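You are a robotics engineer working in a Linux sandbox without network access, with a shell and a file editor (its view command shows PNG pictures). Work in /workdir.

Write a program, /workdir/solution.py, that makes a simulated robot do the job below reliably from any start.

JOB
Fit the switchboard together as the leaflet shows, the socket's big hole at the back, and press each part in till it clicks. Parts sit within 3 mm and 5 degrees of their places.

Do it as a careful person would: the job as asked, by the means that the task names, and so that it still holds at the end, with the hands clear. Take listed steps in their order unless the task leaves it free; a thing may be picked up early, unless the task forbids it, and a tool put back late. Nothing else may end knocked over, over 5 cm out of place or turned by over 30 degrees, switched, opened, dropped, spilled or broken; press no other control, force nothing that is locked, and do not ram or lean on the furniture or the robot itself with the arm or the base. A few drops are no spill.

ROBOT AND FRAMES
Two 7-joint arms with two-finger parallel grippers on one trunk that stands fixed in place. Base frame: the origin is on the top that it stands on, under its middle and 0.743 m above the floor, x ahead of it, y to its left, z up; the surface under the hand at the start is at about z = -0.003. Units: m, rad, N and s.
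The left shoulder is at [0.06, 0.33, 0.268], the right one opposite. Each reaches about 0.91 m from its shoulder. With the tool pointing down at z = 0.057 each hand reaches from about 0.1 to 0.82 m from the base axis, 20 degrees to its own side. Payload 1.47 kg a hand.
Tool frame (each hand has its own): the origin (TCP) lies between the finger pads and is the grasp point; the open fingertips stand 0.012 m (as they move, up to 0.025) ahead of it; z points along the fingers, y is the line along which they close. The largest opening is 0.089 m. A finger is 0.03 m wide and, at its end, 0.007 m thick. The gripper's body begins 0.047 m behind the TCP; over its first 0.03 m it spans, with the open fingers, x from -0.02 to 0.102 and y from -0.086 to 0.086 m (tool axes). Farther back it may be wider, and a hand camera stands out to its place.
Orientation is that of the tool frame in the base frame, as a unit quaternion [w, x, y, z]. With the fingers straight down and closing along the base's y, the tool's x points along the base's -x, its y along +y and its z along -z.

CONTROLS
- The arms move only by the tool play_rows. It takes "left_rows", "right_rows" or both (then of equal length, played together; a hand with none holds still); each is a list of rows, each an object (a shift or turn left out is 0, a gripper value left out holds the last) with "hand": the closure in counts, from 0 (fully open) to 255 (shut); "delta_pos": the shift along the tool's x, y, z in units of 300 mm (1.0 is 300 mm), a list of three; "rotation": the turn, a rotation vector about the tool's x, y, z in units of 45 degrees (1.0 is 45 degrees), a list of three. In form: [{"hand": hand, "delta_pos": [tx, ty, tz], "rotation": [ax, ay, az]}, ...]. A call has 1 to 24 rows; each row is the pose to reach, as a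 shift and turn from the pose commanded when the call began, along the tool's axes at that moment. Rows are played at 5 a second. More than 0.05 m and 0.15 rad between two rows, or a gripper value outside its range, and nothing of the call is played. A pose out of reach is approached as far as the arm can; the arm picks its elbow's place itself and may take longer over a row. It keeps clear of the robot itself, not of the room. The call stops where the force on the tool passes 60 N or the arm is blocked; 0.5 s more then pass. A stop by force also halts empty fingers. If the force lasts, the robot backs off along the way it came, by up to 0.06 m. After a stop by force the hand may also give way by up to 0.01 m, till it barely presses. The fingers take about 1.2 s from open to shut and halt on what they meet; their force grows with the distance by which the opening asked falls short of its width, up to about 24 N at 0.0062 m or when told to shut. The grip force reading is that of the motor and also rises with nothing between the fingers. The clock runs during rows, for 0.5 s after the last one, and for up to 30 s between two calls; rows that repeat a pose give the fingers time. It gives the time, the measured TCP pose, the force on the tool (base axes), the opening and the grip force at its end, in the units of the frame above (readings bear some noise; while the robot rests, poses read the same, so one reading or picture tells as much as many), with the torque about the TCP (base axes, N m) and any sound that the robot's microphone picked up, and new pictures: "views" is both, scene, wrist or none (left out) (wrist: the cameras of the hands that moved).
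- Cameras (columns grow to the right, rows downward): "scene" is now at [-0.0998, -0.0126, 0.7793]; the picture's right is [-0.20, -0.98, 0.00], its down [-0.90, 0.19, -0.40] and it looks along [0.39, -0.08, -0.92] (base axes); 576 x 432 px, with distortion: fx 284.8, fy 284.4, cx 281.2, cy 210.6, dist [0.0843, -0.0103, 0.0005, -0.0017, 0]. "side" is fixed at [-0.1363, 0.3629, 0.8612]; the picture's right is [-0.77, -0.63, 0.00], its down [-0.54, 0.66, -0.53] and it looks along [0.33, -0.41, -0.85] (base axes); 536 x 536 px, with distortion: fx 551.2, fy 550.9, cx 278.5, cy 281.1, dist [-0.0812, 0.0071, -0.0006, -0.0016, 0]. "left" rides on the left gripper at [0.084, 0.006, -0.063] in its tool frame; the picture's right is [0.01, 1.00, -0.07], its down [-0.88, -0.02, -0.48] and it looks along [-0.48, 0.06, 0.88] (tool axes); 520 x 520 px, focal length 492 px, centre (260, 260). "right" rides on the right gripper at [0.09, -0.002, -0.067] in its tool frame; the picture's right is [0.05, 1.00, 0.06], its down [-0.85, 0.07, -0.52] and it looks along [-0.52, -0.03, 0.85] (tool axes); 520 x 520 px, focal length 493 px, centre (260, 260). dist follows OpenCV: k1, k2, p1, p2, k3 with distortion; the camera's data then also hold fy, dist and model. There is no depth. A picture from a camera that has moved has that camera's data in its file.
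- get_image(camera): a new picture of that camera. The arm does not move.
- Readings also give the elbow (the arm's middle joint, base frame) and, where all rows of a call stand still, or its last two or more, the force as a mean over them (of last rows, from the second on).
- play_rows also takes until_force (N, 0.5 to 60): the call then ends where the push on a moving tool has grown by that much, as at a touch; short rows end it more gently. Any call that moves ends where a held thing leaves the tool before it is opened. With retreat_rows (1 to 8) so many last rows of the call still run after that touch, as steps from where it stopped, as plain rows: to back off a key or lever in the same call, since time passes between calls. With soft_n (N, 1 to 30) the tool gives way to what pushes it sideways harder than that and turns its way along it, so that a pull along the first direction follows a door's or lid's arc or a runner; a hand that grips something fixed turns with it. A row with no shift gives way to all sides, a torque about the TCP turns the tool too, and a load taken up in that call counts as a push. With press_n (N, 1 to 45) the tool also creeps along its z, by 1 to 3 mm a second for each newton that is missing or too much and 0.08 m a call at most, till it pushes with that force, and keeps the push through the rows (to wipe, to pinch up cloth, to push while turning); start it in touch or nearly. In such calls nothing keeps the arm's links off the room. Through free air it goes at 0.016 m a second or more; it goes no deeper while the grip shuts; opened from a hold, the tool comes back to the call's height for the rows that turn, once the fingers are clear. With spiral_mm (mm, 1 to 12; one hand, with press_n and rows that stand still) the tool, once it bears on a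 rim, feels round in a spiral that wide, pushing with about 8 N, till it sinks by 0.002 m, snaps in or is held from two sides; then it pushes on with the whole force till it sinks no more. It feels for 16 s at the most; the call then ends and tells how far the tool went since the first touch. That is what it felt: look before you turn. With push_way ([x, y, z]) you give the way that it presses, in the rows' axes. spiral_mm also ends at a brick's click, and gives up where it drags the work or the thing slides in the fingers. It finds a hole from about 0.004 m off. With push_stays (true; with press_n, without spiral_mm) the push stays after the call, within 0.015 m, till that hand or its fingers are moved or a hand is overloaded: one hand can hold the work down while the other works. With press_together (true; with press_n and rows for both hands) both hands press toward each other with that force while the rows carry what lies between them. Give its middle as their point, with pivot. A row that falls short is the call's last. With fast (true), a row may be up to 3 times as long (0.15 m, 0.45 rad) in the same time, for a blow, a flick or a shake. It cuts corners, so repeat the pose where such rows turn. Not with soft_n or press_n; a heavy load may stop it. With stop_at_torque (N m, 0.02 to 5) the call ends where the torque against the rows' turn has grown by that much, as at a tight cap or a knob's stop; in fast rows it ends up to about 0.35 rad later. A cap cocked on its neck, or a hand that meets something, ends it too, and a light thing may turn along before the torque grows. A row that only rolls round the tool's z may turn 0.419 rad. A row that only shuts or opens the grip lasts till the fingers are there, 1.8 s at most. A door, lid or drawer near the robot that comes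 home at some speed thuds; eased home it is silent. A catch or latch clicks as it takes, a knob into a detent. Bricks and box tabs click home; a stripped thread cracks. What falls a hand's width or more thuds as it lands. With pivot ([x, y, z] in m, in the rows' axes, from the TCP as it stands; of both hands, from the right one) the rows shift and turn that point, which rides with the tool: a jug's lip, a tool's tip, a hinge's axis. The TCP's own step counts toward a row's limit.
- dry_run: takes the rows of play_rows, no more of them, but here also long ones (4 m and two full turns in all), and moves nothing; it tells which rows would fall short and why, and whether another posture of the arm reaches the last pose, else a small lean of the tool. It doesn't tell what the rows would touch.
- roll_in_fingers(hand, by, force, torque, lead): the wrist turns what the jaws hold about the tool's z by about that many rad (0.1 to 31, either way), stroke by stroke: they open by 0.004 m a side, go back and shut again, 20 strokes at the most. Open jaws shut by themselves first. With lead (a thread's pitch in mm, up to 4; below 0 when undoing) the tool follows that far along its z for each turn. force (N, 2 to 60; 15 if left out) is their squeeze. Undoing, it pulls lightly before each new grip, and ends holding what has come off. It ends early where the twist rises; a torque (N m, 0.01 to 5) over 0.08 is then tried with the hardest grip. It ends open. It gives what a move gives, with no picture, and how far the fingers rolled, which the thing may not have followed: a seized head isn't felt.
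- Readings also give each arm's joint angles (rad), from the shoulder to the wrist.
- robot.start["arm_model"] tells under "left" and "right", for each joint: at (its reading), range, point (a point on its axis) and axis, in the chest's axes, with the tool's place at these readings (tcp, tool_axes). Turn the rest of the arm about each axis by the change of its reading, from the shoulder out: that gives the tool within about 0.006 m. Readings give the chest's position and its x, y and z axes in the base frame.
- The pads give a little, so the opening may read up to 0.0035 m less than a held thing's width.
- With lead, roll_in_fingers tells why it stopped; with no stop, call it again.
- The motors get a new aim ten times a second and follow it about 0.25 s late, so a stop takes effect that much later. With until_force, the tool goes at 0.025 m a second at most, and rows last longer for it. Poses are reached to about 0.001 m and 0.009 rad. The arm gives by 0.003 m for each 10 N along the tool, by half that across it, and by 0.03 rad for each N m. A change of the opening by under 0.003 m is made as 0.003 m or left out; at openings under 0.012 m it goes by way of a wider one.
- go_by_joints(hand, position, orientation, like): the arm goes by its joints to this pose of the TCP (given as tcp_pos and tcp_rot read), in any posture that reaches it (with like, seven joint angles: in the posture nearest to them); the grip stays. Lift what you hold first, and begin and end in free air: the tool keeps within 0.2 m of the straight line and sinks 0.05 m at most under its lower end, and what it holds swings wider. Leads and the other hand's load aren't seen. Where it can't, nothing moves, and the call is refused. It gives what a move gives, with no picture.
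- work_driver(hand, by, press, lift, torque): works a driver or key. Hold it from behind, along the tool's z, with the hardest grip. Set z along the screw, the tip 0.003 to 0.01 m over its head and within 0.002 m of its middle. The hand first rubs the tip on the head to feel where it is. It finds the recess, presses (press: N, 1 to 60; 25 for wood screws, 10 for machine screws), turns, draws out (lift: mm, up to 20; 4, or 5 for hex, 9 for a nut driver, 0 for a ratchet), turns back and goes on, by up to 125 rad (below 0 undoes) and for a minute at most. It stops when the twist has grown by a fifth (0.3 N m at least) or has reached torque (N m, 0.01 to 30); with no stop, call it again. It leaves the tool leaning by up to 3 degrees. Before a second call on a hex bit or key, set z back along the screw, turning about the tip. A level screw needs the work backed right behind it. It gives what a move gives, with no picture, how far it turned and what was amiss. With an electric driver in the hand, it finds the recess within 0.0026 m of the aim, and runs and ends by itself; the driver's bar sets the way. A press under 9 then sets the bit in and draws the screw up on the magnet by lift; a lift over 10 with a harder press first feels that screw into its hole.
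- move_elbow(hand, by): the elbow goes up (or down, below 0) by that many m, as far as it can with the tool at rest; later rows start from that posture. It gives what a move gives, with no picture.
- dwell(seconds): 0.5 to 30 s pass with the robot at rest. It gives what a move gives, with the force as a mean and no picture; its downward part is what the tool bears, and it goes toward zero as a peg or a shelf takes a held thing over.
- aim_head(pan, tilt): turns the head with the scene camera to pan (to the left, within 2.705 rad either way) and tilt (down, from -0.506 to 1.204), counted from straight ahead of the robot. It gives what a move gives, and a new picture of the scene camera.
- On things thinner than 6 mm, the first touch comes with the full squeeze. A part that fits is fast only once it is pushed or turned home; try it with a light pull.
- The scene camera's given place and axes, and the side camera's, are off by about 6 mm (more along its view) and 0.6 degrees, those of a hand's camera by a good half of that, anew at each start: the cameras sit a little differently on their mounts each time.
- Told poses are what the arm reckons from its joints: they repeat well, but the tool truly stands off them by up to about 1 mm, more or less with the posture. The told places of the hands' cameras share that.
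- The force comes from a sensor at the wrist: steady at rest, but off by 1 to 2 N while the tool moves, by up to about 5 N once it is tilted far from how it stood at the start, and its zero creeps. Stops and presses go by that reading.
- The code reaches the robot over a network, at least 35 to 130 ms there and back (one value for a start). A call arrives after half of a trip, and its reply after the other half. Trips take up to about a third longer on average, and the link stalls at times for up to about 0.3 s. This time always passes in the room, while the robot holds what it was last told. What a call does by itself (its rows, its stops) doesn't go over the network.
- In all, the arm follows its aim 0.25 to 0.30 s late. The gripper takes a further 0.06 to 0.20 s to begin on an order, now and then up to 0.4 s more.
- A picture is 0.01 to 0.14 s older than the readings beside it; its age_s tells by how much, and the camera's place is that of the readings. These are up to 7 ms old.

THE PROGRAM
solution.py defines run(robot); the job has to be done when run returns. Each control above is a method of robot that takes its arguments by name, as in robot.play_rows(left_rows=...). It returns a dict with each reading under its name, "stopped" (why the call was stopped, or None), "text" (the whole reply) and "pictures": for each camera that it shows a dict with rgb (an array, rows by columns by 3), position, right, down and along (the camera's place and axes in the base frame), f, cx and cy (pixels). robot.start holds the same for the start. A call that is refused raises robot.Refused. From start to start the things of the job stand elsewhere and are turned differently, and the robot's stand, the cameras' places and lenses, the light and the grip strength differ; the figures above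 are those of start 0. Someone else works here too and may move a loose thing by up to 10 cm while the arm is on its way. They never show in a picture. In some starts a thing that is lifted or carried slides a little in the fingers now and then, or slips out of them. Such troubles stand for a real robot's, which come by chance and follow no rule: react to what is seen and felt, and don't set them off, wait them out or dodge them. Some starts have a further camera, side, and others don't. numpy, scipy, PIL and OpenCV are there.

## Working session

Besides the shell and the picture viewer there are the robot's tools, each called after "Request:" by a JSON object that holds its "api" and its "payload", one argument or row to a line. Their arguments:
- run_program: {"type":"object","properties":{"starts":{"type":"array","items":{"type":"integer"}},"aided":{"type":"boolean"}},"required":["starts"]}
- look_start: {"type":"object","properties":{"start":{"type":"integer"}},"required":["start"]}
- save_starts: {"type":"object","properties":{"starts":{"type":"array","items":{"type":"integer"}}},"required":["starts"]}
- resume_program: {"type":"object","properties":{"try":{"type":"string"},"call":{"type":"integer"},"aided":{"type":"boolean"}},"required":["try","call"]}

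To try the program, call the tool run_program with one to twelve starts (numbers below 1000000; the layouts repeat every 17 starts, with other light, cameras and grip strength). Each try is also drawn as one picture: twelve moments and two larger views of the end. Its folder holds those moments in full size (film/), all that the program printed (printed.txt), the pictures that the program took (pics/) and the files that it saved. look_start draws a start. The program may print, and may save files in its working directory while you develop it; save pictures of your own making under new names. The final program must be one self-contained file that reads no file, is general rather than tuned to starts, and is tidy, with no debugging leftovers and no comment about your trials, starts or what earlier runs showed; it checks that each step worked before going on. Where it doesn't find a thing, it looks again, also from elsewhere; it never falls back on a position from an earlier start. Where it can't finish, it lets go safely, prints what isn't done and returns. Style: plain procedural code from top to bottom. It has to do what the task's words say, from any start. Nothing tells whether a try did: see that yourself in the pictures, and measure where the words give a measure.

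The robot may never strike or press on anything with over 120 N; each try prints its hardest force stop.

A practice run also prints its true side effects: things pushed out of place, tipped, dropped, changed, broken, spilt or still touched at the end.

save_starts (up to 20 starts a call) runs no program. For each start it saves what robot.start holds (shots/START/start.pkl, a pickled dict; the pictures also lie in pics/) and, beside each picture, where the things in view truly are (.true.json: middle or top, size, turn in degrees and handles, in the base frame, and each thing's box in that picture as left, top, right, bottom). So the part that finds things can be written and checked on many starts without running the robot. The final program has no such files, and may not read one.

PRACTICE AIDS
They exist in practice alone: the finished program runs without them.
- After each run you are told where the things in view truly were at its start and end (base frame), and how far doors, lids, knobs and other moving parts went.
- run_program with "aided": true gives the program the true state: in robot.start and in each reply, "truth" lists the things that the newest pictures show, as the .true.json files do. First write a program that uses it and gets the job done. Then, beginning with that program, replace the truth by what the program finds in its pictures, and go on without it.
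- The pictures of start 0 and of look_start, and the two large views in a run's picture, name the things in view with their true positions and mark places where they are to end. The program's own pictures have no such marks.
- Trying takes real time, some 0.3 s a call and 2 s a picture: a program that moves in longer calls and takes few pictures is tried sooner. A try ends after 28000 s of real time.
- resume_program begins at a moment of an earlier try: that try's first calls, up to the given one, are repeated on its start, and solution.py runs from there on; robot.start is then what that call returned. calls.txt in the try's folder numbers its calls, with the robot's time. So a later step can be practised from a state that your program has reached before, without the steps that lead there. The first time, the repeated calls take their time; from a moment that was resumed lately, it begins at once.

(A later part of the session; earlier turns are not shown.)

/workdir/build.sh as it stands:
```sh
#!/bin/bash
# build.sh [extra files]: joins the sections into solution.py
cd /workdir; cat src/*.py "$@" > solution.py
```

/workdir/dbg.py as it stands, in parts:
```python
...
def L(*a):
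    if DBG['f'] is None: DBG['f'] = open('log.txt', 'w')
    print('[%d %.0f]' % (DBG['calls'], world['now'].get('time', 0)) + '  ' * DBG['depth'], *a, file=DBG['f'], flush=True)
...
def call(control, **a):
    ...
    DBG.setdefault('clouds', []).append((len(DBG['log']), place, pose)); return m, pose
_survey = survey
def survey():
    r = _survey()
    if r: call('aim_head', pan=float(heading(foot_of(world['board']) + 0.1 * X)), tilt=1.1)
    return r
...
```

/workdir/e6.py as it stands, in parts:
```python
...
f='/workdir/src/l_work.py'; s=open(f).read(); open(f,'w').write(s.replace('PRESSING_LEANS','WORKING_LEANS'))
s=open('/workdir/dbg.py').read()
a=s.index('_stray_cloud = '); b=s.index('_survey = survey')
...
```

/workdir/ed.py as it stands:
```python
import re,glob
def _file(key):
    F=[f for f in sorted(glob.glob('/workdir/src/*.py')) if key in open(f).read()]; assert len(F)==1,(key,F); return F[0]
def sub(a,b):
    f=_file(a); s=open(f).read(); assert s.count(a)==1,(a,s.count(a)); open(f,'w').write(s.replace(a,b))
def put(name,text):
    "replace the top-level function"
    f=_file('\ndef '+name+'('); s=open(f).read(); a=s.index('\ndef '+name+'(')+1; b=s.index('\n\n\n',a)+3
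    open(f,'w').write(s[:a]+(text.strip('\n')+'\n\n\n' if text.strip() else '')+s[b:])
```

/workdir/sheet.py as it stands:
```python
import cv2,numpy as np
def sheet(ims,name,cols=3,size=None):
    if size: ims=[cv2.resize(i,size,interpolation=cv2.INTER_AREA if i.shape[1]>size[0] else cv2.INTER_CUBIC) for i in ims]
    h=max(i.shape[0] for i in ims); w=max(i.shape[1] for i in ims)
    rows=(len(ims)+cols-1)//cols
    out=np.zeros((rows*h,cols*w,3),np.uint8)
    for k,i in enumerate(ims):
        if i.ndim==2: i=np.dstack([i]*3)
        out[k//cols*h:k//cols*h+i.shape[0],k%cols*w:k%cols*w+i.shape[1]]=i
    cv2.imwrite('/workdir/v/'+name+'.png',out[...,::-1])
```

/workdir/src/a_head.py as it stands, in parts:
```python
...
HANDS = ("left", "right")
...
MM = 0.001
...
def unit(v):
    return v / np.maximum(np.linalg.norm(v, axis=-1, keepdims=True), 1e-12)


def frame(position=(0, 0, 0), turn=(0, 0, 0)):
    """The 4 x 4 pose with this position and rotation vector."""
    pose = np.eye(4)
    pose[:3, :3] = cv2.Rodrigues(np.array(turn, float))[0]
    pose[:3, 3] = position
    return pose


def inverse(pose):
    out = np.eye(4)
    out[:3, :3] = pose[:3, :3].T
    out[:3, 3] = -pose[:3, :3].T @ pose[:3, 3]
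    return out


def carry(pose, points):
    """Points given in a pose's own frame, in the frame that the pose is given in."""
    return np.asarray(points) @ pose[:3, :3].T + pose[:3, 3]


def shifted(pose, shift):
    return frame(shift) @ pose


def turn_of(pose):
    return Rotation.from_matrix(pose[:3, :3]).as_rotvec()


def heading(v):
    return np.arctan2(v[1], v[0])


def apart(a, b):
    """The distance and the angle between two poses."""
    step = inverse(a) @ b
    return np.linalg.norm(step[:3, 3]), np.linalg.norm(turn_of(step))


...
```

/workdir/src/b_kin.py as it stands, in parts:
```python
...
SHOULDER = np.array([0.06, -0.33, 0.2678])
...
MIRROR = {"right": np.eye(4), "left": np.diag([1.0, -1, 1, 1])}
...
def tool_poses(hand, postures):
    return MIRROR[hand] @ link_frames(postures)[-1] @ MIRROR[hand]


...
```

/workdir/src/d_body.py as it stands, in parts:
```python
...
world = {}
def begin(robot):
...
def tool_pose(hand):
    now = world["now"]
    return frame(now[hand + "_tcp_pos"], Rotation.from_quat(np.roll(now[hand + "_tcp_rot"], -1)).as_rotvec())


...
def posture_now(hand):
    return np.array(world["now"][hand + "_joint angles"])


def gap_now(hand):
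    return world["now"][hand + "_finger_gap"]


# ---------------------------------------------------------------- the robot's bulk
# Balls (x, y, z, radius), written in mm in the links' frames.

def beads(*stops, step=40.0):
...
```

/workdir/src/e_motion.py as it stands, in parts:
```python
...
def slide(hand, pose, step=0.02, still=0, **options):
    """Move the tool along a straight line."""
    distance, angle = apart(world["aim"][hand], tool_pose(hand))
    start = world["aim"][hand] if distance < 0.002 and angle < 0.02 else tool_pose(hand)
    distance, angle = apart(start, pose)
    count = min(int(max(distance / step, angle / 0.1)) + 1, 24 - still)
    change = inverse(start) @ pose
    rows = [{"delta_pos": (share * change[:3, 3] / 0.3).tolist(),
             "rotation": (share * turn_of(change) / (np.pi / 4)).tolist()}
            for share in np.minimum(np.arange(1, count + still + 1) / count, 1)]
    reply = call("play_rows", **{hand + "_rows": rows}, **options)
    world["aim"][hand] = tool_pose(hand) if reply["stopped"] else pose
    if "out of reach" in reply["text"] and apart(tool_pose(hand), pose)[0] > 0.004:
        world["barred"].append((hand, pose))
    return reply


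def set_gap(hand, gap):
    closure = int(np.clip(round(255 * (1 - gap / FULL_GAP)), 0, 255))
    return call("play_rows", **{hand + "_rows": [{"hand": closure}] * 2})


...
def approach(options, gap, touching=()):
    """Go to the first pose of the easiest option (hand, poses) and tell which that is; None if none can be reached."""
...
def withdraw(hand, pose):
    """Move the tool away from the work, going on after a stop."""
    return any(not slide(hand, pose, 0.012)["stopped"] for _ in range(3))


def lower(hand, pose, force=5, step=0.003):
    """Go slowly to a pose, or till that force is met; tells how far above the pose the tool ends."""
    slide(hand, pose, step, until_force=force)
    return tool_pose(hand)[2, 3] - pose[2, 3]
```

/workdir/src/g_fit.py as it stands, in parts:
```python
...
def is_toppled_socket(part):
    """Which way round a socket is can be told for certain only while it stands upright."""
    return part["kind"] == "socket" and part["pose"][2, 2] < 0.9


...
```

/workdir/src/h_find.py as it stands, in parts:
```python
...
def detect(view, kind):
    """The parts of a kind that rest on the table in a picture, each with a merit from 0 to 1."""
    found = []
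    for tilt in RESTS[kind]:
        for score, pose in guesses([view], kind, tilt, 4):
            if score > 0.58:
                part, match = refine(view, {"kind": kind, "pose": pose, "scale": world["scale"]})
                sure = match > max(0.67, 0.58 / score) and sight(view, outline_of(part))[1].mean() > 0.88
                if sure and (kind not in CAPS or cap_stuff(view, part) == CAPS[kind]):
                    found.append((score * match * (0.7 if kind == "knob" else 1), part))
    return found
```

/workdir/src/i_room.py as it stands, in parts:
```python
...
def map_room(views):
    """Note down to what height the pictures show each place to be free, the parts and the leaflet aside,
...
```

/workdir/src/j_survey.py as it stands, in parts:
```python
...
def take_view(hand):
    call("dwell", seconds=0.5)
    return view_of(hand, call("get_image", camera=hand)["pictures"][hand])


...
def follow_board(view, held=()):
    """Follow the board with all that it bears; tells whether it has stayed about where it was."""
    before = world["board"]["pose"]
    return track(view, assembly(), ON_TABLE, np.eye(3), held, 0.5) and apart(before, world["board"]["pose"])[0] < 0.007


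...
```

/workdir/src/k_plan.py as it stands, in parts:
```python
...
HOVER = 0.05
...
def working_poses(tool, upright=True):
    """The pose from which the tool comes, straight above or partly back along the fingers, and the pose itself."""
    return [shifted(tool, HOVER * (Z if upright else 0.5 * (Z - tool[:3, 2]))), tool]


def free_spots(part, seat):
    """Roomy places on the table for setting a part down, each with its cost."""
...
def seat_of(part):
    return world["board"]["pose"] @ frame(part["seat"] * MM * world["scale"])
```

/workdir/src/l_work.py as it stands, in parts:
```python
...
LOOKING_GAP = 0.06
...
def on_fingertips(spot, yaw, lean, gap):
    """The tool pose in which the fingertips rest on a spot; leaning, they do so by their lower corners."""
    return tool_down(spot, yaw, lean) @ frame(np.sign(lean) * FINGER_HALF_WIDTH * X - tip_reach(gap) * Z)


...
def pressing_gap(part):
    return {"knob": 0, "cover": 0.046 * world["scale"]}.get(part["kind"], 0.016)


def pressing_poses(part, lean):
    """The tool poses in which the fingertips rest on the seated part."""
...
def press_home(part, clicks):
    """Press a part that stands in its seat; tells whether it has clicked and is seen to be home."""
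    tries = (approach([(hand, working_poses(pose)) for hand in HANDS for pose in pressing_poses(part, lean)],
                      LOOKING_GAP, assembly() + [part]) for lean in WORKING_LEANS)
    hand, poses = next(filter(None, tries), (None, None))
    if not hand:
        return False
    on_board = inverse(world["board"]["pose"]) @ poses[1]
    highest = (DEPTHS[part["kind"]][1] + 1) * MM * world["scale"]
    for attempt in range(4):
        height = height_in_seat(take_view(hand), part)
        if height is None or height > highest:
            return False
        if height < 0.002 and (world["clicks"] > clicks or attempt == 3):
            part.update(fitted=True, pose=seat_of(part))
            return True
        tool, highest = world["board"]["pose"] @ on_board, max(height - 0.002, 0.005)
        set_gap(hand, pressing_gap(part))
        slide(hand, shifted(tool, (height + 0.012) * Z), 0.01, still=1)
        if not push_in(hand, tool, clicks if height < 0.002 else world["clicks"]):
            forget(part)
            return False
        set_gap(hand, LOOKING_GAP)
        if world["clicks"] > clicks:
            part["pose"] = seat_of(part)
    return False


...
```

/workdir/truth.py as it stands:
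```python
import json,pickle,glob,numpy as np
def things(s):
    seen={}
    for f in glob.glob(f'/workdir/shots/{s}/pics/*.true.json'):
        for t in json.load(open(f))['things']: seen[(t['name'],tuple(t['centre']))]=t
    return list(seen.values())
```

```bash
cd /workdir && cat > exp10.py <<'EOF'


def restore(robot, run, n):
    class F: pass
    f = F(); f.start = pickle.load(open('/workdir/shots/0/start.pkl', 'rb')); begin(f)
    d = pickle.load(open('/workdir/runs/%s/log.pkl' % run, 'rb')); world.update(pickle.loads(d['log'][n][3]))
    world.update(robot=robot, heights=d['heights']); call('dwell', seconds=0.5); map_room([])
    for h in HANDS: world['aim'][h] = tool_pose(h)

def rep(tag, hand, tool, r):
    B = world['board']['pose'][:3, :3]
    print(tag, ((tool_pose(hand)[:3, 3] - tool[:3, 3]) @ B * 1000).round(1), np.degrees(turn_of(tool_pose(hand) @ inverse(tool)) @ B).round(1), 'F', (np.array(r[hand + '_ft_force']) @ B).round(0), 'gap %.1f' % (gap_now(hand) * 1000), r.get('heard', ''), (r['stopped'] or '')[30:60])

def _run(robot):
    restore(robot, '024_start41', 70); hand, part = 'right', world['parts'][6]
    VARIANT(hand, part)

def nearest(hand, poses):
    return min(poses, key=lambda T: apart(T, tool_pose(hand))[1])

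def ends(hand, part):
    set_gap(hand, 0)
    for x in (-1, 1):
        spot = np.array([x * 0.083, 0, 0.009]) * world['scale']
        tool = nearest(hand, [seat_of(part) @ on_fingertips(spot + x * 0.007 * X, yaw, 0, 0) for yaw in (0, np.pi)])
        slide(hand, shifted(tool, 0.04 * Z)); slide(hand, shifted(tool, 0.01 * Z), still=1); lower(hand, tool)
        for f in (25, 45):
            rep('end%d %d' % (x, f), hand, tool, call('play_rows', **{hand + '_rows': [{}] * 10}, press_n=f))
        withdraw(hand, shifted(tool, 0.04 * Z))
    if not world['clicks']: rails(hand, part)

def rails(hand, part):
    tool = nearest(hand, pressing_poses(part, 0)); set_gap(hand, pressing_gap(part))
    slide(hand, shifted(tool, 0.04 * Z)); slide(hand, shifted(tool, 0.01 * Z), still=1); lower(hand, tool)
    for f in (15, 25, 35, 45, 45):
        rep('rails %d' % f, hand, tool, call('play_rows', **{hand + '_rows': [{}] * 10}, press_n=f))
    withdraw(hand, shifted(tool, 0.04 * Z))
VARIANT = ends
EOF
./build.sh dbg.py exp10.py; sed -n 400,404p runs/024_start41/calls.txt
```

```text
400 812.7 s dwell
401 812.8 s get_image
402 815.8 s play_rows
403 817.4 s play_rows
404 819.5 s play_rows
```

Request:
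{"api": "resume_program", "payload": {
  "try": "024_start41",
  "call": 401
}}

```text
start 41: the program ran to its end; ended at 863 s after 25 calls; force stops 1, the hardest at 64 N; side effects: none; picture: runs/025_start41/film.png
truly, at the start (base frame, m): switchboard back middle [0.216, 0.03, 0.014], turned -80.0 degrees; socket module middle [0.26, -0.148, 0.013], turned -141.0 degrees; switch module middle [0.089, -0.003, 0.009], turned -125.0 degrees; switch module middle [0.226, -0.229, 0.009], turned 104.0 degrees; pilot light module middle [0.093, 0.239, 0.009], turned 120.0 degrees; dimmer module middle [0.241, 0.281, 0.009], turned -105.0 degrees; cover plate middle [0.36, -0.055, 0.002], turned -88.0 degrees; dimmer knob middle [0.373, -0.283, 0.005], turned 144.0 degrees; switchboard leaflet middle [0.519, 0.02, 0.123], turned -93.0 degrees; green ledger middle [0.342, 0.473, 0.023], turned -129.0 degrees
truly, at the end (base frame, m): switchboard back middle [0.256, 0.092, 0.014], turned -81.0 degrees; socket module middle [0.249, 0.141, 0.026], turned -81.0 degrees; switch module middle [0.255, 0.104, 0.027], turned -81.0 degrees; switch module middle [0.258, 0.08, 0.027], turned -81.0 degrees; pilot light module middle [0.262, 0.055, 0.027], turned -81.0 degrees; dimmer module middle [0.266, 0.031, 0.03], turned -81.0 degrees; cover plate middle [0.361, -0.052, 0.002], turned -87.0 degrees; dimmer knob middle [0.373, -0.283, 0.005], turned 144.0 degrees; switchboard leaflet middle [0.519, 0.02, 0.123], turned -93.0 degrees; green ledger middle [0.342, 0.473, 0.023], turned -129.0 degrees
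end-1 25 [ -2.4   1.1 -10. ] [ 0.2 -0.   0.1] F [ 9. -4. 26.] gap 0.0  
end-1 45 [ -5.3   2.3 -10.1] [0.5 0.1 0.1] F [14. -8. 46.] gap 0.0  
end1 25 [-2.   2.1 -9.9] [0.4 0.2 0.1] F [ 7. -5. 26.] gap 0.0  
end1 45 [ -2.9   2.7 -10. ] [0.3 0.3 0.1] F [ 12. -12.  44.] gap 0.0  
rails 15 [ -0.7   1.2 -10.2] [ 0.  -0.   0.1] F [ 5. -2. 14.] gap 49.7  
rails 25 [-0.8  1.5 -9.7] [-0.2  0.   0.1] F [ 9. -4. 25.] gap 47.6  
rails 35 [-2.2  0.8 -9.1] [-0.2 -0.1  0.3] F [ 0. -0.  1.] gap 48.9   the held thing left the tool;
rails 45 [ -6.9   2.2 -34.3] [0.4 0.2 0.4] F [ 3. -3. 24.] gap 91.5  
rails 45 [ -6.9   2.2 -34.7] [ 0.2 -0.   0.4] F [12. -8. 45.] gap 92.3
```

```bash
cd /workdir && grep -m1 -A3 "press_home(cover" runs/024_start43/log.txt | cut -c1-80; grep -A6 "press_home(cover" runs/024_start43/log.txt | grep -m1 lower; cat >> exp10.py <<'EOF'

def soft(hand, part):
    tool = nearest(hand, pressing_poses(part, 0)); set_gap(hand, pressing_gap(part))
    slide(hand, shifted(tool, 0.04 * Z)); slide(hand, shifted(tool, 0.01 * Z), still=1); lower(hand, tool)
    for f in (15, 25, 35, 45, 45):
        rep('soft %d' % f, hand, tool, call('play_rows', **{hand + '_rows': [{}] * 10}, press_n=f, soft_n=2))
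    withdraw(hand, shifted(tool, 0.04 * Z))
rails0 = rails
def rails(h, p): pass
def VARIANT(h, p): ends(h, p); soft(h, p)
EOF
```

```text
[288 524]   press_home(cover, 5)
[292 527]     track v45 board 6 m0.89 mm [0.5 0.1 0.5] deg [0. 0. 0.] 
[292 527]     track v45 cover 1 m0.93 mm [ 0.  -0.2  0.1] deg [ 0.  -0.2  0. ] 
[292 527]     height_in_seat(view45, cover) -> 0.0013
[295 534]     lower(right, [ 0.4009 -0.3334  0.0594], 10, 0.0020) -> 0.0015
```

```bash
cd /workdir && sed -i "s/'024_start41', 70/'024_start43', 45/" exp10.py && ./build.sh dbg.py exp10.py
```

```text
(no output)
```

Request:
{"api": "resume_program", "payload": {
  "try": "024_start43",
  "call": 291
}}

```text
start 43: the program ran to its end; ended at 572 s after 24 calls; force stops 0; side effects: the hand isn't clear of sb6 switch; picture: runs/026_start43/film.png
truly, at the start (base frame, m): switchboard back middle [0.401, -0.335, 0.01], turned 98.0 degrees; socket module middle [0.141, -0.444, 0.009], turned 144.0 degrees; switch module middle [0.277, -0.377, 0.005], turned 19.0 degrees; switch module middle [0.423, -0.615, 0.005], turned -166.0 degrees; pilot light module middle [0.15, -0.129, 0.005], turned 33.0 degrees; dimmer module middle [0.4, -0.122, 0.005], turned 49.0 degrees; cover plate middle [0.498, -0.297, -0.002], turned -91.0 degrees; dimmer knob middle [0.379, -0.528, 0.001], turned 89.0 degrees; green ledger middle [0.484, 0.211, 0.102], turned -133.0 degrees; switchboard leaflet middle [0.663, -0.211, 0.126], turned -95.0 degrees
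truly, at the end (base frame, m): switchboard back middle [0.417, -0.324, 0.01], turned 88.0 degrees; socket module middle [0.415, -0.374, 0.022], turned 88.0 degrees; switch module middle [0.417, -0.336, 0.023], turned 88.0 degrees; switch module middle [0.417, -0.311, 0.023], turned 87.0 degrees; pilot light module middle [0.418, -0.286, 0.023], turned 88.0 degrees; dimmer module middle [0.422, -0.261, 0.038], turned 88.0 degrees; cover plate middle [0.355, -0.33, -0.002], turned 88.0 degrees; dimmer knob middle [0.379, -0.528, 0.001], turned 89.0 degrees; switchboard leaflet middle [0.663, -0.211, 0.126], turned -95.0 degrees
end-1 25 [-3.8 -2.1  7.4] [-0.5 -0.1 -0.1] F [-3.  8. 25.] gap 0.0  
end-1 45 [-4.9 -4.2  6.8] [-0.9 -0.6 -0.1] F [-3. 12. 44.] gap 0.0  
end1 25 [  2.9 -10.3  34.7] [-2.  -1.   0.3] F [ 0. 10. 24.] gap 0.0  
end1 45 [  4.5 -13.9  33.6] [-2.7 -1.3  0.1] F [-1. 16. 44.] gap 0.0  
soft 15 [ 0.7 -8.2 -8.8] [-2.4 -0.1 -0.2] F [-0. -3.  6.] gap 52.2  
soft 25 [  0.8  -7.7 -32.6] [-0.5  0.2 -0.6] F [ 1.  5. 24.] gap 55.3  
soft 35 [  0.9  -0.7 -41.3] [ 2.6 -0.2 -0.6] F [-0.  4. 33.] gap 61.2  
soft 45 [  0.7   1.1 -44.5] [-1.6 -0.4 -0.5] F [-0.  2. 43.] gap 70.0  
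soft 45 [  0.6   3.1 -50.5] [-8.   0.  -0.4] F [-0.  3. 42.] gap 83.6
```

```bash
cd /workdir && cat > e9.py <<'EOF'
from ed import *
sub('''                    found.append((score * match * (0.7 if kind == "knob" else 1), part))''',
'''                    easily_mistaken = kind == "knob" or is_toppled_socket(part)
                    found.append((score * match * (0.65 if easily_mistaken else 1), part))''')
sub('''        if height < 0.002 and (world["clicks"] > clicks or attempt == 3):''','''        if height < 0.0035 and (world["clicks"] > clicks or attempt == 3):''')
sub('''clicks if height < 0.002 else world["clicks"]''','''clicks if height < 0.0035 else world["clicks"]''')
EOF
python e9.py; cat > exp10.py <<'EOF'


def rep(tag, hand, tool, r):
    B = world['board']['pose'][:3, :3]
    print(tag, ((tool_pose(hand)[:3, 3] - tool[:3, 3]) @ B * 1000).round(1), np.degrees(turn_of(tool_pose(hand) @ inverse(tool)) @ B).round(1), 'F', (np.array(r[hand + '_ft_force']) @ B).round(0), 'gap %.1f' % (gap_now(hand) * 1000), r.get('heard', ''), (r['stopped'] or '')[30:60])

def nearest(hand, poses):
    return min(poses, key=lambda T: apart(T, tool_pose(hand))[1])

def relook(hand, part):
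    set_gap(hand, LOOKING_GAP); slide(hand, working_poses(nearest(hand, pressing_poses(part, 0)))[0]); follow_board(take_view(hand))

def ends(hand, part):
    for x in (-1, 1):
        relook(hand, part); set_gap(hand, 0)
        spot = np.array([x * 0.083, 0, 0.009]) * world['scale']
        tool = nearest(hand, [seat_of(part) @ on_fingertips(spot + x * 0.007 * X, yaw, 0, 0) for yaw in (0, np.pi)])
        slide(hand, shifted(tool, 0.04 * Z)); slide(hand, shifted(tool, 0.01 * Z), still=1); lower(hand, tool)
        for f in (25, 45):
            rep('end%d %d' % (x, f), hand, tool, call('play_rows', **{hand + '_rows': [{}] * 10}, press_n=f))
        withdraw(hand, shifted(tool, 0.04 * Z))

def soft(hand, part):
    relook(hand, part)
    tool = nearest(hand, pressing_poses(part, 0)); set_gap(hand, pressing_gap(part))
    slide(hand, shifted(tool, 0.01 * Z), still=1); lower(hand, tool)
    for f in (15, 30, 45):
        rep('soft %d' % f, hand, tool, call('play_rows', **{hand + '_rows': [{}] * 8}, press_n=f, soft_n=2))
    withdraw(hand, shifted(tool, 0.04 * Z))

_push_in = push_in
def push_in(hand, tool, clicks):
    part = world['parts'][6]
    if not world['parts'][5].get('fitted') or part.get('tested'): return _push_in(hand, tool, clicks)
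    part['tested'] = True
    ends(hand, part); soft(hand, part); return True
EOF
./build.sh dbg.py exp10.py; python -c "import solution"
```

```text
(no output)
```

Request:
{"api": "run_program", "payload": {
  "starts": [40,49,43,48]
}}

```text
start 40: the program ran to its end; ended at 821 s after 437 calls; force stops 1, the hardest at 66 N; side effects: none; picture: runs/027_start40/film.png
truly, at the start (base frame, m): switchboard back middle [0.24, -0.142, 0.008], turned -82.0 degrees; socket module middle [0.187, -0.372, 0.007], turned 27.0 degrees; switch module middle [0.408, 0.096, 0.002], turned -85.0 degrees; switch module middle [0.416, -0.327, 0.002], turned 135.0 degrees; pilot light module middle [0.119, -0.161, 0.002], turned 161.0 degrees; dimmer module middle [0.209, 0.025, 0.003], turned 70.0 degrees; cover plate middle [0.326, -0.054, -0.004], turned -85.0 degrees; dimmer knob middle [0.208, -0.279, -0.001], turned -1.0 degrees; black ledger middle [0.437, -0.618, 0.015], turned -87.0 degrees; switchboard leaflet middle [0.574, -0.065, 0.118], turned -80.0 degrees
truly, at the end (base frame, m): switchboard back middle [0.235, -0.146, 0.008], turned -84.0 degrees; socket module middle [0.23, -0.098, 0.019], turned -84.0 degrees; switch module middle [0.237, -0.158, 0.02], turned -84.0 degrees; switch module middle [0.234, -0.134, 0.02], turned -84.0 degrees; pilot light module middle [0.239, -0.182, 0.02], turned 96.0 degrees; dimmer module middle [0.242, -0.206, 0.023], turned -84.0 degrees; cover plate middle [0.235, -0.146, 0.029], turned -84.0 degrees; dimmer knob middle [0.242, -0.206, 0.042], turned -158.0 degrees
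end-1 25 [-0.8  0.  -1.2] [-0.  -0.5 -0.2] F [ 7. -7. 26.] gap 0.0  
end-1 45 [-1.   0.2 -1.3] [-0.1 -0.6 -0.3] F [ 14. -13.  47.] gap 0.0  
end1 25 [-0.6  1.6 -1.4] [0.3 0.1 0.4] F [ 4. -9. 23.] gap 0.0 snap 
end1 45 [-0.5  1.9 -1.5] [0.1 0.2 0.5] F [  8. -18.  45.] gap 0.0  
soft 15 [-0.9  1.5 -2.8] [-0.4 -0.1 -0.3] F [-0.  2.  8.] gap 54.1  
soft 30 [-0.7  1.9  0.2] [-0.7 -0.4 -0.2] F [ 1. -5.  4.] gap 41.1   the held thing left the tool;
soft 45 [-1.1  5.2 -2.6] [-2.2  0.1 -0.4] F [ 0. -0. 42.] gap 50.3  
The switchboard is fitted together.

start 49: the program ran to its end; ended at 795 s after 420 calls; force stops 3, the hardest at 62 N; side effects: none; picture: runs/027_start49/film.png
truly, at the start (base frame, m): switchboard back middle [0.294, -0.071, 0.011], turned -24.0 degrees; socket module middle [0.276, -0.216, 0.01], turned 111.0 degrees; switch module middle [0.253, 0.112, 0.006], turned 5.0 degrees; switch module middle [0.459, -0.276, 0.006], turned -174.0 degrees; pilot light module middle [0.344, 0.062, 0.006], turned -102.0 degrees; dimmer module middle [0.468, 0.103, 0.006], turned 38.0 degrees; cover plate middle [0.468, -0.089, 0.0], turned -113.0 degrees; dimmer knob middle [0.364, -0.321, 0.002], turned 19.0 degrees; switchboard leaflet middle [0.65, -0.084, 0.127], turned -84.0 degrees; green ledger middle [0.432, 0.409, 0.02], turned -79.0 degrees
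truly, at the end (base frame, m): switchboard back middle [0.283, -0.077, 0.011], turned -27.0 degrees; socket module middle [0.243, -0.057, 0.021], turned -27.0 degrees; switch module middle [0.294, -0.082, 0.022], turned -26.0 degrees; switch module middle [0.273, -0.072, 0.022], turned -25.0 degrees; pilot light module middle [0.314, -0.092, 0.022], turned 153.0 degrees; dimmer module middle [0.334, -0.102, 0.025], turned -27.0 degrees; cover plate middle [0.283, -0.077, 0.031], turned -27.0 degrees; dimmer knob middle [0.334, -0.102, 0.044], turned -53.0 degrees
end-1 25 [ 0.3  1.8 -0.1] [ 0.2 -0.4 -0.3] F [-1. -9. 27.] gap 0.0  
end-1 45 [ 0.3  2.6 -0.3] [ 0.1 -0.6 -0.4] F [ -2. -16.  45.] gap 0.0  
end1 25 [ 0.4  1.7 -0.2] [0.2 0.4 0.3] F [-4. -9. 25.] gap 0.0  
end1 45 [ 1.1  2.1 -0.4] [0.2 0.5 0.4] F [ -8. -15.  43.] gap 0.0  
soft 15 [ 1.   2.7 -0. ] [-0.7 -0.1 -0.3] F [ 0. -1. 14.] gap 45.6  
soft 30 [ 1.1  2.4 -0.2] [-0.7  0.2 -0.2] F [-1. -1.  3.] gap 44.9 snap  the held thing left the tool;
soft 45 [ 1.2  4.7 -2.8] [-2.3  0.2 -0.2] F [ 1. -1. 44.] gap 52.1  
The switchboard is fitted together.

start 43: the program ran to its end; ended at 724 s after 396 calls; force stops 0; side effects: none; picture: runs/027_start43/film.png
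truly, at the start (base frame, m): switchboard back middle [0.401, -0.335, 0.01], turned 98.0 degrees; socket module middle [0.141, -0.444, 0.009], turned 144.0 degrees; switch module middle [0.277, -0.377, 0.005], turned 19.0 degrees; switch module middle [0.423, -0.615, 0.005], turned -166.0 degrees; pilot light module middle [0.15, -0.129, 0.005], turned 33.0 degrees; dimmer module middle [0.4, -0.122, 0.005], turned 49.0 degrees; cover plate middle [0.498, -0.297, -0.002], turned -91.0 degrees; dimmer knob middle [0.379, -0.528, 0.001], turned 89.0 degrees; green ledger middle [0.484, 0.211, 0.102], turned -133.0 degrees; switchboard leaflet middle [0.663, -0.211, 0.126], turned -95.0 degrees
truly, at the end (base frame, m): switchboard back middle [0.401, -0.334, 0.01], turned 99.0 degrees; socket module middle [0.409, -0.384, 0.022], turned 99.0 degrees; switch module middle [0.399, -0.322, 0.023], turned 98.0 degrees; switch module middle [0.403, -0.346, 0.023], turned 99.0 degrees; pilot light module middle [0.396, -0.297, 0.023], turned 99.0 degrees; dimmer module middle [0.392, -0.272, 0.027], turned 99.0 degrees; cover plate middle [0.401, -0.334, 0.032], turned 99.0 degrees; dimmer knob middle [0.392, -0.272, 0.046], turned 132.0 degrees
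end-1 25 [ 0.  -1.6 -0.4] [-0.3 -0.4  0.1] F [ 1.  9. 25.] gap 0.0  
end-1 45 [-0.1 -1.9 -0.5] [-0.  -0.5  0.1] F [ 4. 17. 45.] gap 0.0  
end1 25 [-0.5 -1.6 -0.3] [ 0.   0.5 -0.1] F [-0.  9. 24.] gap 0.0  
end1 45 [-0.4 -2.  -0.4] [-0.1  0.7 -0.3] F [ 0. 17. 44.] gap 0.0  
soft 15 [ 0.9 -3.8  1.3] [ 0.2 -0.1 -0.1] F [ 1.  1. 18.] gap 46.5  
soft 30 [ 1.  -6.  -0.1] [ 1.5  0.1 -0. ] F [ 2.  1. 35.] gap 50.0  
soft 45 [  1.2   3.6 -34.4] [ 2.4 -0.1 -0. ] F [-1.  1. 16.] gap 90.6 snap 
The switchboard is fitted together.

start 48: the program ran to its end; ended at 720 s after 387 calls; force stops 0; side effects: none; picture: runs/027_start48/film.png
truly, at the start (base frame, m): switchboard back middle [0.162, -0.071, 0.012], turned -79.0 degrees; socket module middle [0.273, -0.283, 0.011], turned -115.0 degrees; switch module middle [0.308, -0.1, 0.007], turned 140.0 degrees; switch module middle [0.281, -0.166, 0.007], turned -78.0 degrees; pilot light module middle [0.187, 0.086, 0.007], turned -9.0 degrees; dimmer module middle [0.237, 0.286, 0.008], turned 134.0 degrees; cover plate middle [0.326, 0.04, 0.001], turned -90.0 degrees; dimmer knob middle [0.174, -0.202, 0.004], turned -95.0 degrees; switchboard leaflet middle [0.508, 0.023, 0.137], turned -90.0 degrees; black ledger middle [0.379, -0.473, 0.075], turned 57.0 degrees
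truly, at the end (base frame, m): switchboard back middle [0.157, -0.079, 0.012], turned -79.0 degrees; socket module middle [0.148, -0.036, 0.022], turned -79.0 degrees; switch module middle [0.155, -0.068, 0.023], turned -79.0 degrees; switch module middle [0.159, -0.09, 0.023], turned -79.0 degrees; pilot light module middle [0.163, -0.111, 0.024], turned -79.0 degrees; dimmer module middle [0.168, -0.133, 0.026], turned -78.0 degrees; cover plate middle [0.157, -0.079, 0.031], turned -78.0 degrees; dimmer knob middle [0.168, -0.133, 0.043], turned 58.0 degrees
end-1 25 [-1.   0.6 -0.2] [ 0.  -0.4 -0.1] F [ 8. -4. 26.] gap 0.0  
end-1 45 [-1.2  0.8 -0.3] [ 0.1 -0.5 -0.1] F [14. -7. 45.] gap 0.0  
end1 25 [-0.5  0.6 -0.3] [-0.   0.4  0.4] F [10. -5. 25.] gap 0.0  
end1 45 [-0.8  1.  -0.4] [-0.2  0.4  0.5] F [ 19. -12.  47.] gap 0.0  
soft 15 [-0.2  2.1  1.2] [-0.2  0.  -0.1] F [ 0.  2. 13.] gap 40.3  
soft 30 [-0.1  1.8 -0. ] [ 0.1 -0.1 -0.2] F [ 1. -1. 31.] gap 40.8 snap 
soft 45 [-0.2  1.3 -1.7] [ 0.3 -0.  -0.2] F [ 0.  0. 43.] gap 47.5  
The switchboard is fitted together.
```

```bash
cd /workdir && cat src/b_kin.py | head -42
```

```text
# ---------------------------------------------------------------- the arms' kinematics
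# All is reckoned for the right arm; the left one is its mirror image at the same joint readings.

SHOULDER = np.array([0.06, -0.33, 0.2678])
JOINT_LOW = np.array([-3.054, -2.024, -3.054, -0.052, -3.054, -1.658, -3.054])
JOINT_HIGH = np.array([3.054, 2.059, 3.054, 3.159, 3.054, 3.106, 3.054])
LINKS = np.array([SHOULDER, [0, 0, 0], [0, 0, 0.293], [0.0525, 0, 0],
                  [-0.0775, 0, 0.3425], [0, 0, 0], [-0.076, 0, 0.097]])
TOOL = frame(0.1498 * Z, np.pi * Z)
MIRROR = {"right": np.eye(4), "left": np.diag([1.0, -1, 1, 1])}


def joint_turns(joint, angles):
    """Joints 0, 2, 4 and 6 turn about z, the others about y."""
    a, b = (2, 0) if joint % 2 else (0, 1)
    out = np.tile(np.eye(4), (len(angles), 1, 1))
    out[:, a, a] = out[:, b, b] = np.cos(angles)
    out[:, b, a] = np.sin(angles)
    out[:, a, b] = -out[:, b, a]
    return out


def link_frames(postures):
    """The frames of the right arm's seven links; the last one is the tool frame."""
    frames, pose = [], np.eye(4)
    for joint, angles in enumerate(np.atleast_2d(postures).T):
        pose = pose @ frame(LINKS[joint]) @ joint_turns(joint, angles)
        frames.append(pose)
    frames[-1] = pose @ TOOL
    return frames


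def tool_poses(hand, postures):
    return MIRROR[hand] @ link_frames(postures)[-1] @ MIRROR[hand]


def postures_for(hand, pose, spare=0.08):
    """The postures that reach a tool pose, sampled along the last joint."""
    q7 = np.tile(np.arange(-3.0, 3.01, 0.03), 2)
    flipped = np.arange(len(q7)) >= len(q7) // 2
    link = MIRROR[hand] @ pose @ MIRROR[hand] @ inverse(TOOL) @ joint_turns(6, -q7) @ frame(-LINKS[6])
    home = np.einsum("nji,nj->ni", link[:, :3, :3], SHOULDER - link[:, :3, 3])
```

```bash
cd /workdir && cat > exp11.py <<'EOF'


def _run(robot):
    begin(robot); survey(); part = world['parts'][2]; rng = np.random.default_rng(1); D = []
    spots = [s for s, _ in free_spots(part, seat_of(part))]
    for k in range(14):
        spot = spots[k % len(spots)]; hand = HANDS[k // 7]; lean = [0, 0, 0.35, -0.35][k % 4]
        for _ in range(6):
            tool = on_fingertips([*spot, world['table']], rng.uniform(0, 6.28), lean, 0)
            ok = approach([(hand, working_poses(tool))], 0)
            if ok: break
        if not ok: continue
        slide(hand, shifted(tool, 0.008 * Z), still=1); lower(hand, shifted(tool, -0.004 * Z), 3, MM)
        rec = []; R = tool[:3, :3]
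        for d in ([0, 0, 2], [0, 0, -2], [0, 0, -5], [0, 0, -5], [2, 0, 0], [-4, 0, 0], [2, 2, 0], [0, -4, 0], [0, 2, 0], [0, 0, 12]):
            r = call('play_rows', **{hand + '_rows': [{'delta_pos': (np.array(d) @ R * MM / .3 * s).tolist()} for s in (.5, 1, 1, 1, 1, 1)]})
            rec.append((d, tool_pose(hand), r[hand + '_ft_force'], r[hand + '_torque'], posture_now(hand), r['stopped']))
        D.append((hand, lean, rec)); withdraw(hand, shifted(tool, HOVER * Z))
    pickle.dump(D, open('give.pkl', 'wb'))
EOF
./build.sh dbg.py exp11.py
```

```text
(no output)
```

Request:
{"api": "run_program", "payload": {
  "starts": [10],
  "aided": true
}}

```text
start 10: the program ran to its end; ended at 490 s after 238 calls; force stops 0; side effects: none; picture: runs/028_start10/film.png
truly, at the start (base frame, m): switchboard back middle [0.305, -0.083, 0.006], turned -146.0 degrees; socket module middle [0.176, -0.287, 0.005], turned -88.0 degrees; switch module middle [0.116, 0.06, 0.001], turned 89.0 degrees; switch module middle [0.34, -0.258, 0.001], turned -91.0 degrees; pilot light module middle [0.11, -0.07, 0.001], turned 22.0 degrees; dimmer module middle [0.35, 0.09, 0.002], turned -29.0 degrees; cover plate middle [0.434, -0.381, -0.005], turned -82.0 degrees; dimmer knob middle [0.152, -0.089, -0.002], turned 14.0 degrees; switchboard leaflet middle [0.589, -0.007, 0.121], turned -87.0 degrees; black ledger middle [0.472, -0.625, 0.061], turned 6.0 degrees
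truly, at the end (base frame, m): switchboard back middle [0.305, -0.083, 0.006], turned -146.0 degrees; socket module middle [0.176, -0.287, 0.005], turned -88.0 degrees; switch module middle [0.116, 0.06, 0.001], turned 89.0 degrees; switch module middle [0.34, -0.258, 0.001], turned -91.0 degrees; pilot light module middle [0.11, -0.07, 0.001], turned 22.0 degrees; dimmer module middle [0.35, 0.09, 0.002], turned -29.0 degrees; cover plate middle [0.434, -0.381, -0.005], turned -82.0 degrees; dimmer knob middle [0.152, -0.089, -0.002], turned 14.0 degrees; switchboard leaflet middle [0.589, -0.007, 0.121], turned -87.0 degrees
```

```bash
cd /workdir && export OMP_NUM_THREADS=1 && cat > t38.py <<'EOF'
from dev import *
from scipy.optimize import nnls
D=pickle.load(open('runs/028_start10/give.pkl','rb'))
def jac(hand,q):
    T=tool_poses(hand,np.vstack([q,q+1e-4*np.eye(7)]))
    return np.array([np.r_[t[:3,3]-T[0,:3,3],turn_of(t@inverse(T[0]))] for t in T[1:]]).T/1e-4
A=[];b=[];tag=[]
for k,(hand,lean,rec) in enumerate(D):
    cmd=np.zeros(3); T0=rec[0][1]; W0=np.r_[rec[0][2],rec[0][3]]
    for i,(d,T,F,M,q,st) in enumerate(rec[1:]):
        cmd=cmd+np.array(d)*MM; e=np.r_[T[:3,3]-T0[:3,3]-cmd,turn_of(T@inverse(T0))]; W=np.r_[F,M]-W0
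        if k in(0,) : print(cmd*1000,(e*1000).round(1),W.round(1),st)
        if W[2]>10:
            J=jac(hand,q); S=np.array([1,1,1,.1,.1,.1])[:,None]; A.append(S*J*(J.T@W)); b.append(S[:,0]*e); tag.append((k,i,lean,W[:3].round()))
c,res=nnls(np.vstack(A),np.hstack(b)); print(len(D),(1/np.maximum(c,1e-9)).round(),res/np.sqrt(len(A))*1000)
for a,y,t in zip(A,b,tag):
    if t[1]==2: print(t,(y*1000).round(1),(a@c*1000).round(1))
EOF
python t38.py
```

```text
[ 0.  0. -2.] [ 0.2 -0.1 -0.1  0.   0.   2. ] [ 0.1  0.2  0.3 -0.   0.   0. ] None
[ 0.  0. -7.] [ 0.3 -0.3  4.9  0.   0.   2. ] [-2.1  5.   9.4  0.1  0.1  0. ] None
[  0.   0. -12.] [ 0.3 -0.8  9.9  2.   0.1  2. ] [-4.8 10.1 18.4  0.2  0.1  0. ] None
[  2.   0. -12.] [-1.6 -0.9  9.9  0.   0.   0. ] [-6.   9.3 18.5  0.2  0.1  0. ] None
[ -2.   0. -12.] [ 2.3 -0.9  9.9 -1.9 -2.1  0. ] [-0.6  7.7 16.7  0.2  0.2 -0.1] None
[  0.   2. -12.] [ 0.4 -2.8  9.9 -4.  -0.1 -0. ] [-2.9  5.8 16.3  0.1  0.1  0. ] None
[  0.  -2. -12.] [0.7 0.3 9.6 2.  0.1 2. ] [-3.4 10.6 18.3  0.2  0.2 -0. ] None
[  0.   0. -12.] [ 0.7 -1.7  9.6 -2.  -0.1  2. ] [-3.2  7.8 17.3  0.2  0.2  0. ] None
[0. 0. 0.] [ 0.  -0.8 -0.4  0.   0.   0. ] [ 0.   0.1  0.1 -0.   0.  -0. ] None
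13 [2.014e+03 4.550e+02 1.793e+03 1.000e+09 9.600e+01 1.740e+02 3.400e+01] 4.9422764727775235
(0, 2, 0, array([-5., 10., 18.])) [ 0.3 -0.8  9.9  0.2  0.   0.2] [ 1.3 -1.7  9.6 -0.7 -0.5  0. ]
(1, 2, 0, array([-4.,  8., 15.])) [ 0.4 -0.8  9.6  0.   0.2  0. ] [ 0.7 -2.6 11.3 -1.  -0.3 -0.1]
(2, 2, 0.35, array([-4., 10., 29.])) [ 0.1 -0.4  9.9  0.4  0.2  0.1] [ 2.9  0.6  6.   0.2 -1.  -0.1]
(3, 2, -0.35, array([-2.,  6., 11.])) [ 0.3 -0.6 10.  -0.4 -0.2  0.2] [ 1.8 -4.  12.6 -1.6 -0.8 -0.1]
(4, 2, 0, array([-8.,  8., 31.])) [ 0.2 -0.3  9.6  0.4  0.  -0. ] [ 1.3 -1.5  3.1 -0.6 -0.5  0. ]
(5, 2, 0.35, array([-8., 10., 20.])) [ 0.4 -0.1 10.  -0.1  0.3  0. ] [-0.5  0.7 10.9  0.2  0.3 -0.1]
(6, 2, -0.35, array([-12.,  -2.,  36.])) [-0.5  0.1  9.8 -0.3 -0.   0. ] [ 1.   3.3  4.7  1.1 -0.4 -0.1]
(7, 2, 0, array([-12.,   0.,  33.])) [ 0.2 -0.2  9.7 -0.3  0.2 -0.3] [ 1.7  0.5  2.5  0.1 -0.7 -0. ]
(8, 2, 0, array([ -5., -10.,  26.])) [ 0.   0.3  9.9 -0.2 -0.2  0. ] [ 1.9  1.7  5.7  0.7 -0.7 -0.2]
(9, 2, 0.35, array([-13.,   6.,  44.])) [ 0.1 -0.2  9.7 -0.2  0.5  0. ] [ 4.1  1.2  4.9  0.4 -1.5 -0.1]
(10, 2, -0.35, array([-10.,  -1.,  23.])) [ 0.3  0.2  9.8  0.1  0.2 -0.2] [ 4.7 -0.6  9.2 -0.1 -1.8  0.1]
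(11, 2, 0, array([ -5., -11.,  23.])) [ 0.  -1.   9.9  0.1 -0.2 -0.1] [ 1.3  2.2  7.9  0.8 -0.5  0. ]
(12, 2, 0, array([-10.,  -6.,  26.])) [-0.1 -0.1  9.9  0.3  0.   0.3] [ 2.4  0.8  5.8  0.3 -0.9  0. ]
```

```bash
cd /workdir && export OMP_NUM_THREADS=1 && cat > t38.py <<'EOF'
from dev import *
from scipy.optimize import nnls
D=pickle.load(open('runs/028_start10/give.pkl','rb'))
def jac(hand,q):
    T=tool_poses(hand,np.vstack([q,q+1e-4*np.eye(7)]))
    return np.array([np.r_[t[:3,3]-T[0,:3,3],turn_of(t@inverse(T[0]))] for t in T[1:]]).T/1e-4
A=[];b=[];tag=[]
for k,(hand,lean,rec) in enumerate(D):
    cmd=np.zeros(3); T0=rec[0][1]; W0=np.r_[rec[0][2],rec[0][3]]; E=[];Ws=[]
    for i,(d,T,F,M,q,st) in enumerate(rec[1:]):
        cmd=cmd+np.array(d)*MM; e=np.r_[T[:3,3]-T0[:3,3]-cmd,turn_of(T@inverse(T0))]; W=np.r_[F,M]-W0
        if W[2]>5:
            z=T[:3,2]; al=z*(z@W[:3]); ex=np.c_[np.r_[al,0,0,0],np.r_[W[:3]-al,0,0,0],np.r_[0,0,0,W[3:]]]; E.append(e[:3]*1000); Ws.append(W[:3])
            J=jac(hand,q); S=np.array([1,1,1,.1,.1,.1])[:,None]; A.append(S*np.c_[J*(J.T@W),ex]); b.append(S[:,0]*e); tag.append((k,i,lean,W[:3].round()))
    r=T[:3,3]-MIRROR[hand][:3,:3]@SHOULDER; R=frame(turn=heading(r)*Z)[:3,:3]
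    K=np.linalg.lstsq(np.array(E)@R,np.array(Ws)@R,rcond=None)[0].T
    print(k,lean,'reach %.2f'%np.hypot(*r[:2]),'toolz',(T[:3,2]@R).round(2),'K',K.round(1).tolist())
c,res=nnls(np.vstack(A),np.hstack(b)); print(len(D),(1/np.maximum(c,1e-9)).round().tolist(),res/np.sqrt(len(A))*1000)
for a,y,t in zip(A,b,tag):
    if t[1]==2: print(t,(y*1000).round(1),(a@c*1000).round(1))
EOF
python t38.py
```

```text
0 0 reach 0.60 toolz [ 0. -0. -1.] K [[1.9, 0.1, -1.2], [0.1, 1.1, 0.1], [-0.9, -0.0, 1.9]]
1 0 reach 0.68 toolz [ 0.  0. -1.] K [[3.1, 0.1, -1.2], [0.1, 0.8, 0.0], [-1.4, -0.0, 1.7]]
2 0.35 reach 0.36 toolz [-0.11  0.32 -0.94] K [[1.6, 0.3, -1.2], [0.6, 1.8, 0.1], [-1.1, 0.0, 3.0]]
3 -0.35 reach 0.78 toolz [ 0.34  0.01 -0.94] K [[2.5, 0.0, -0.8], [0.1, 0.7, -0.0], [-0.9, 0.0, 1.2]]
4 0 reach 0.28 toolz [-0. -0. -1.] K [[2.2, 0.1, -1.3], [-0.0, 2.8, 0.0], [-1.3, -0.1, 3.2]]
5 0.35 reach 0.58 toolz [-0.34  0.05 -0.94] K [[2.9, 0.1, -1.3], [0.0, 0.9, -0.1], [-1.3, -0.1, 2.1]]
6 -0.35 reach 0.30 toolz [ 0.08  0.33 -0.94] K [[1.8, 0.7, -1.1], [-0.4, 2.4, 0.3], [-1.4, -0.3, 3.6]]
7 0 reach 0.25 toolz [ 0.  0. -1.] K [[1.8, -0.2, -1.2], [-0.2, 3.1, 0.4], [-1.3, 0.1, 3.4]]
8 0 reach 0.40 toolz [-0.  0. -1.] K [[1.7, 0.5, -1.2], [0.3, 1.7, -0.1], [-1.1, -0.3, 2.7]]
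9 0.35 reach 0.28 toolz [ 0.16  0.3  -0.94] K [[1.9, 0.7, -1.5], [-0.4, 2.4, 0.4], [-1.9, -0.4, 4.5]]
10 -0.35 reach 0.50 toolz [ 0.29 -0.18 -0.94] K [[2.1, 0.4, -1.1], [0.2, 0.9, -0.1], [-1.3, -0.2, 2.4]]
11 0 reach 0.49 toolz [ 0.  0. -1.] K [[2.2, 0.4, -1.0], [0.0, 1.5, 0.1], [-1.1, -0.2, 2.2]]
12 0 reach 0.40 toolz [-0. -0. -1.] K [[1.7, 0.1, -1.1], [-0.2, 2.1, -0.1], [-1.1, -0.0, 2.6]]
13 [1378.0, 894.0, 1040.0, 2632.0, 232.0, 494.0, 1000000000.0, 4354.0, 8217.0, 37.0] 1.2787571891944443
(0, 2, 0, array([-5., 10., 18.])) [ 0.3 -0.8  9.9  0.2  0.   0.2] [ 0.3 -0.2  9.4  0.   0.   0. ]
(1, 2, 0, array([-4.,  8., 15.])) [ 0.4 -0.8  9.6  0.   0.2  0. ] [ 0.  -1.   9.8 -0.1  0.2 -0.1]
(2, 2, 0.35, array([-4., 10., 29.])) [ 0.1 -0.4  9.9  0.4  0.2  0.1] [ 0.6  0.   9.3  0.3 -0.   0.1]
(3, 2, -0.35, array([-2.,  6., 11.])) [ 0.3 -0.6 10.  -0.4 -0.2  0.2] [ 0.5 -1.3  9.7 -0.4 -0.2 -0. ]
(4, 2, 0, array([-8.,  8., 31.])) [ 0.2 -0.3  9.6  0.4  0.  -0. ] [-0.  -0.1  8.8  0.1  0.1  0. ]
(5, 2, 0.35, array([-8., 10., 20.])) [ 0.4 -0.1 10.  -0.1  0.3  0. ] [-0.   0.4  9.8  0.3  0.2  0. ]
(6, 2, -0.35, array([-12.,  -2.,  36.])) [-0.5  0.1  9.8 -0.3 -0.   0. ] [ 0.   0.5 10.3 -0.3  0.4  0.2]
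(7, 2, 0, array([-12.,   0.,  33.])) [ 0.2 -0.2  9.7 -0.3  0.2 -0.3] [-0.1  0.5  9.  -0.3  0.2 -0. ]
(8, 2, 0, array([ -5., -10.,  26.])) [ 0.   0.3  9.9 -0.2 -0.2  0. ] [ 0.5  0.1  9.2 -0.1 -0.1 -0.1]
(9, 2, 0.35, array([-13.,   6.,  44.])) [ 0.1 -0.2  9.7 -0.2  0.5  0. ] [ 0.2  0.  12.4 -0.1  0.4  0.1]
(10, 2, -0.35, array([-10.,  -1.,  23.])) [ 0.3  0.2  9.8  0.1  0.2 -0.2] [ 0.9 -0.6 10.2  0.3 -0.1 -0. ]
(11, 2, 0, array([ -5., -11.,  23.])) [ 0.  -1.   9.9  0.1 -0.2 -0.1] [ 0.1  0.3  9.5  0.3 -0.2  0.1]
(12, 2, 0, array([-10.,  -6.,  26.])) [-0.1 -0.1  9.9  0.3  0.   0.3] [ 0.4 -0.1  9.1  0.4 -0.1  0. ]
```

```bash
cd /workdir && cat > e10.py <<'EOF'
from ed import *
sub('''def gap_now(hand):
    return world["now"][hand + "_finger_gap"]
''','''def gap_now(hand):
    return world["now"][hand + "_finger_gap"]


def push_now(hand):
    return world["now"][hand + "_ft_force"][2]
''')
sub('''    start = world["aim"][hand] if distance < 0.002 and angle < 0.02 else tool_pose(hand)
''','''    start = world["aim"][hand] if push_now(hand) > 10 or (distance < 0.002 and angle < 0.02) else tool_pose(hand)
''')
sub('''    slide(hand, pose, step, until_force=force)
    return tool_pose(hand)[2, 3] - pose[2, 3]
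''','''    slide(hand, pose, step, until_force=force)
    return tool_pose(hand)[2, 3] - pose[2, 3]


def bear_down(hand, pose, force):
    """Push straight down with that force, keeping over a pose; tells how far above the pose the tool ends.

    Under such a load the arm gives upward and away from its shoulder, so the aim leads the other way."""
    place = tool_pose(hand)[:3, 3]
    out, astray = (place - [carry(MIRROR[hand], SHOULDER), pose[:3, 3]]) * [1, 1, 0]
    give = MM * (0.32 * unit(out) + (0.3 + 1.3 * out @ out) * Z)
    slide(hand, shifted(world["aim"][hand], (push_now(hand) - force) * give - astray), 1.5 * MM)
    return tool_pose(hand)[2, 3] - pose[2, 3]
''')
put('push_in','''
def push_in(hand, tool, clicks):
    """Push the fingertips down to a pose, harder and harder till there is a click; tells whether they met anything."""
    idle = push_now(hand)
    height = lower(hand, shifted(tool, -0.003 * Z), 5, 0.002)
    for force in (16, 26, 35, 43, 50, 52):
        if world["clicks"] == clicks and height > -0.006:
            height = bear_down(hand, tool, idle + force)
    bear_down(hand, tool, idle)
    withdraw(hand, shifted(tool, HOVER * Z))
    return height > -0.006
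''')
EOF
python e10.py; python - <<'EOF'
s=open('/workdir/dbg.py').read()
s=s.replace('''_survey = survey''','''_bear_down = bear_down
def bear_down(hand, pose, force):
    c = world['clicks']; h = _bear_down(hand, pose, force); B = world['board']['pose'][:3, :3]; r = world['now']
    L('bear %.0f' % force, ((tool_pose(hand) - pose)[:3, 3] @ B * 1000).round(1), 'F', (np.array(r[hand + '_ft_force']) @ B).round(0), 'gap %.1f' % (gap_now(hand) * 1000), '*' * (world['clicks'] - c), ' '.join((r['stopped'] or '').split()[6:17]))
    return h
_survey = survey''')
open('/workdir/dbg.py','w').write(s)
EOF
cat > bd.sh <<'EOF'
#!/bin/bash
# bd.sh run [kind]: the presses
awk -v k="${2:-.}" '/fit_part\(/{on=($0~k); if(on) printf "\n%s ", $NF} on&&/ bear /{sub(/.* bear /,""); gsub(/\[ +/,"["); gsub(/ +/," "); gsub(/\. /," "); gsub(/\.\]/,"]"); sub(/the force on the tool/,""); sub(/the held thing left.*/,"LEFT"); printf "%s| ", $0}' runs/$1/log.txt; echo
EOF
chmod +x bd.sh; ./build.sh dbg.py; python -c "import solution"
```

```text
(no output)
```

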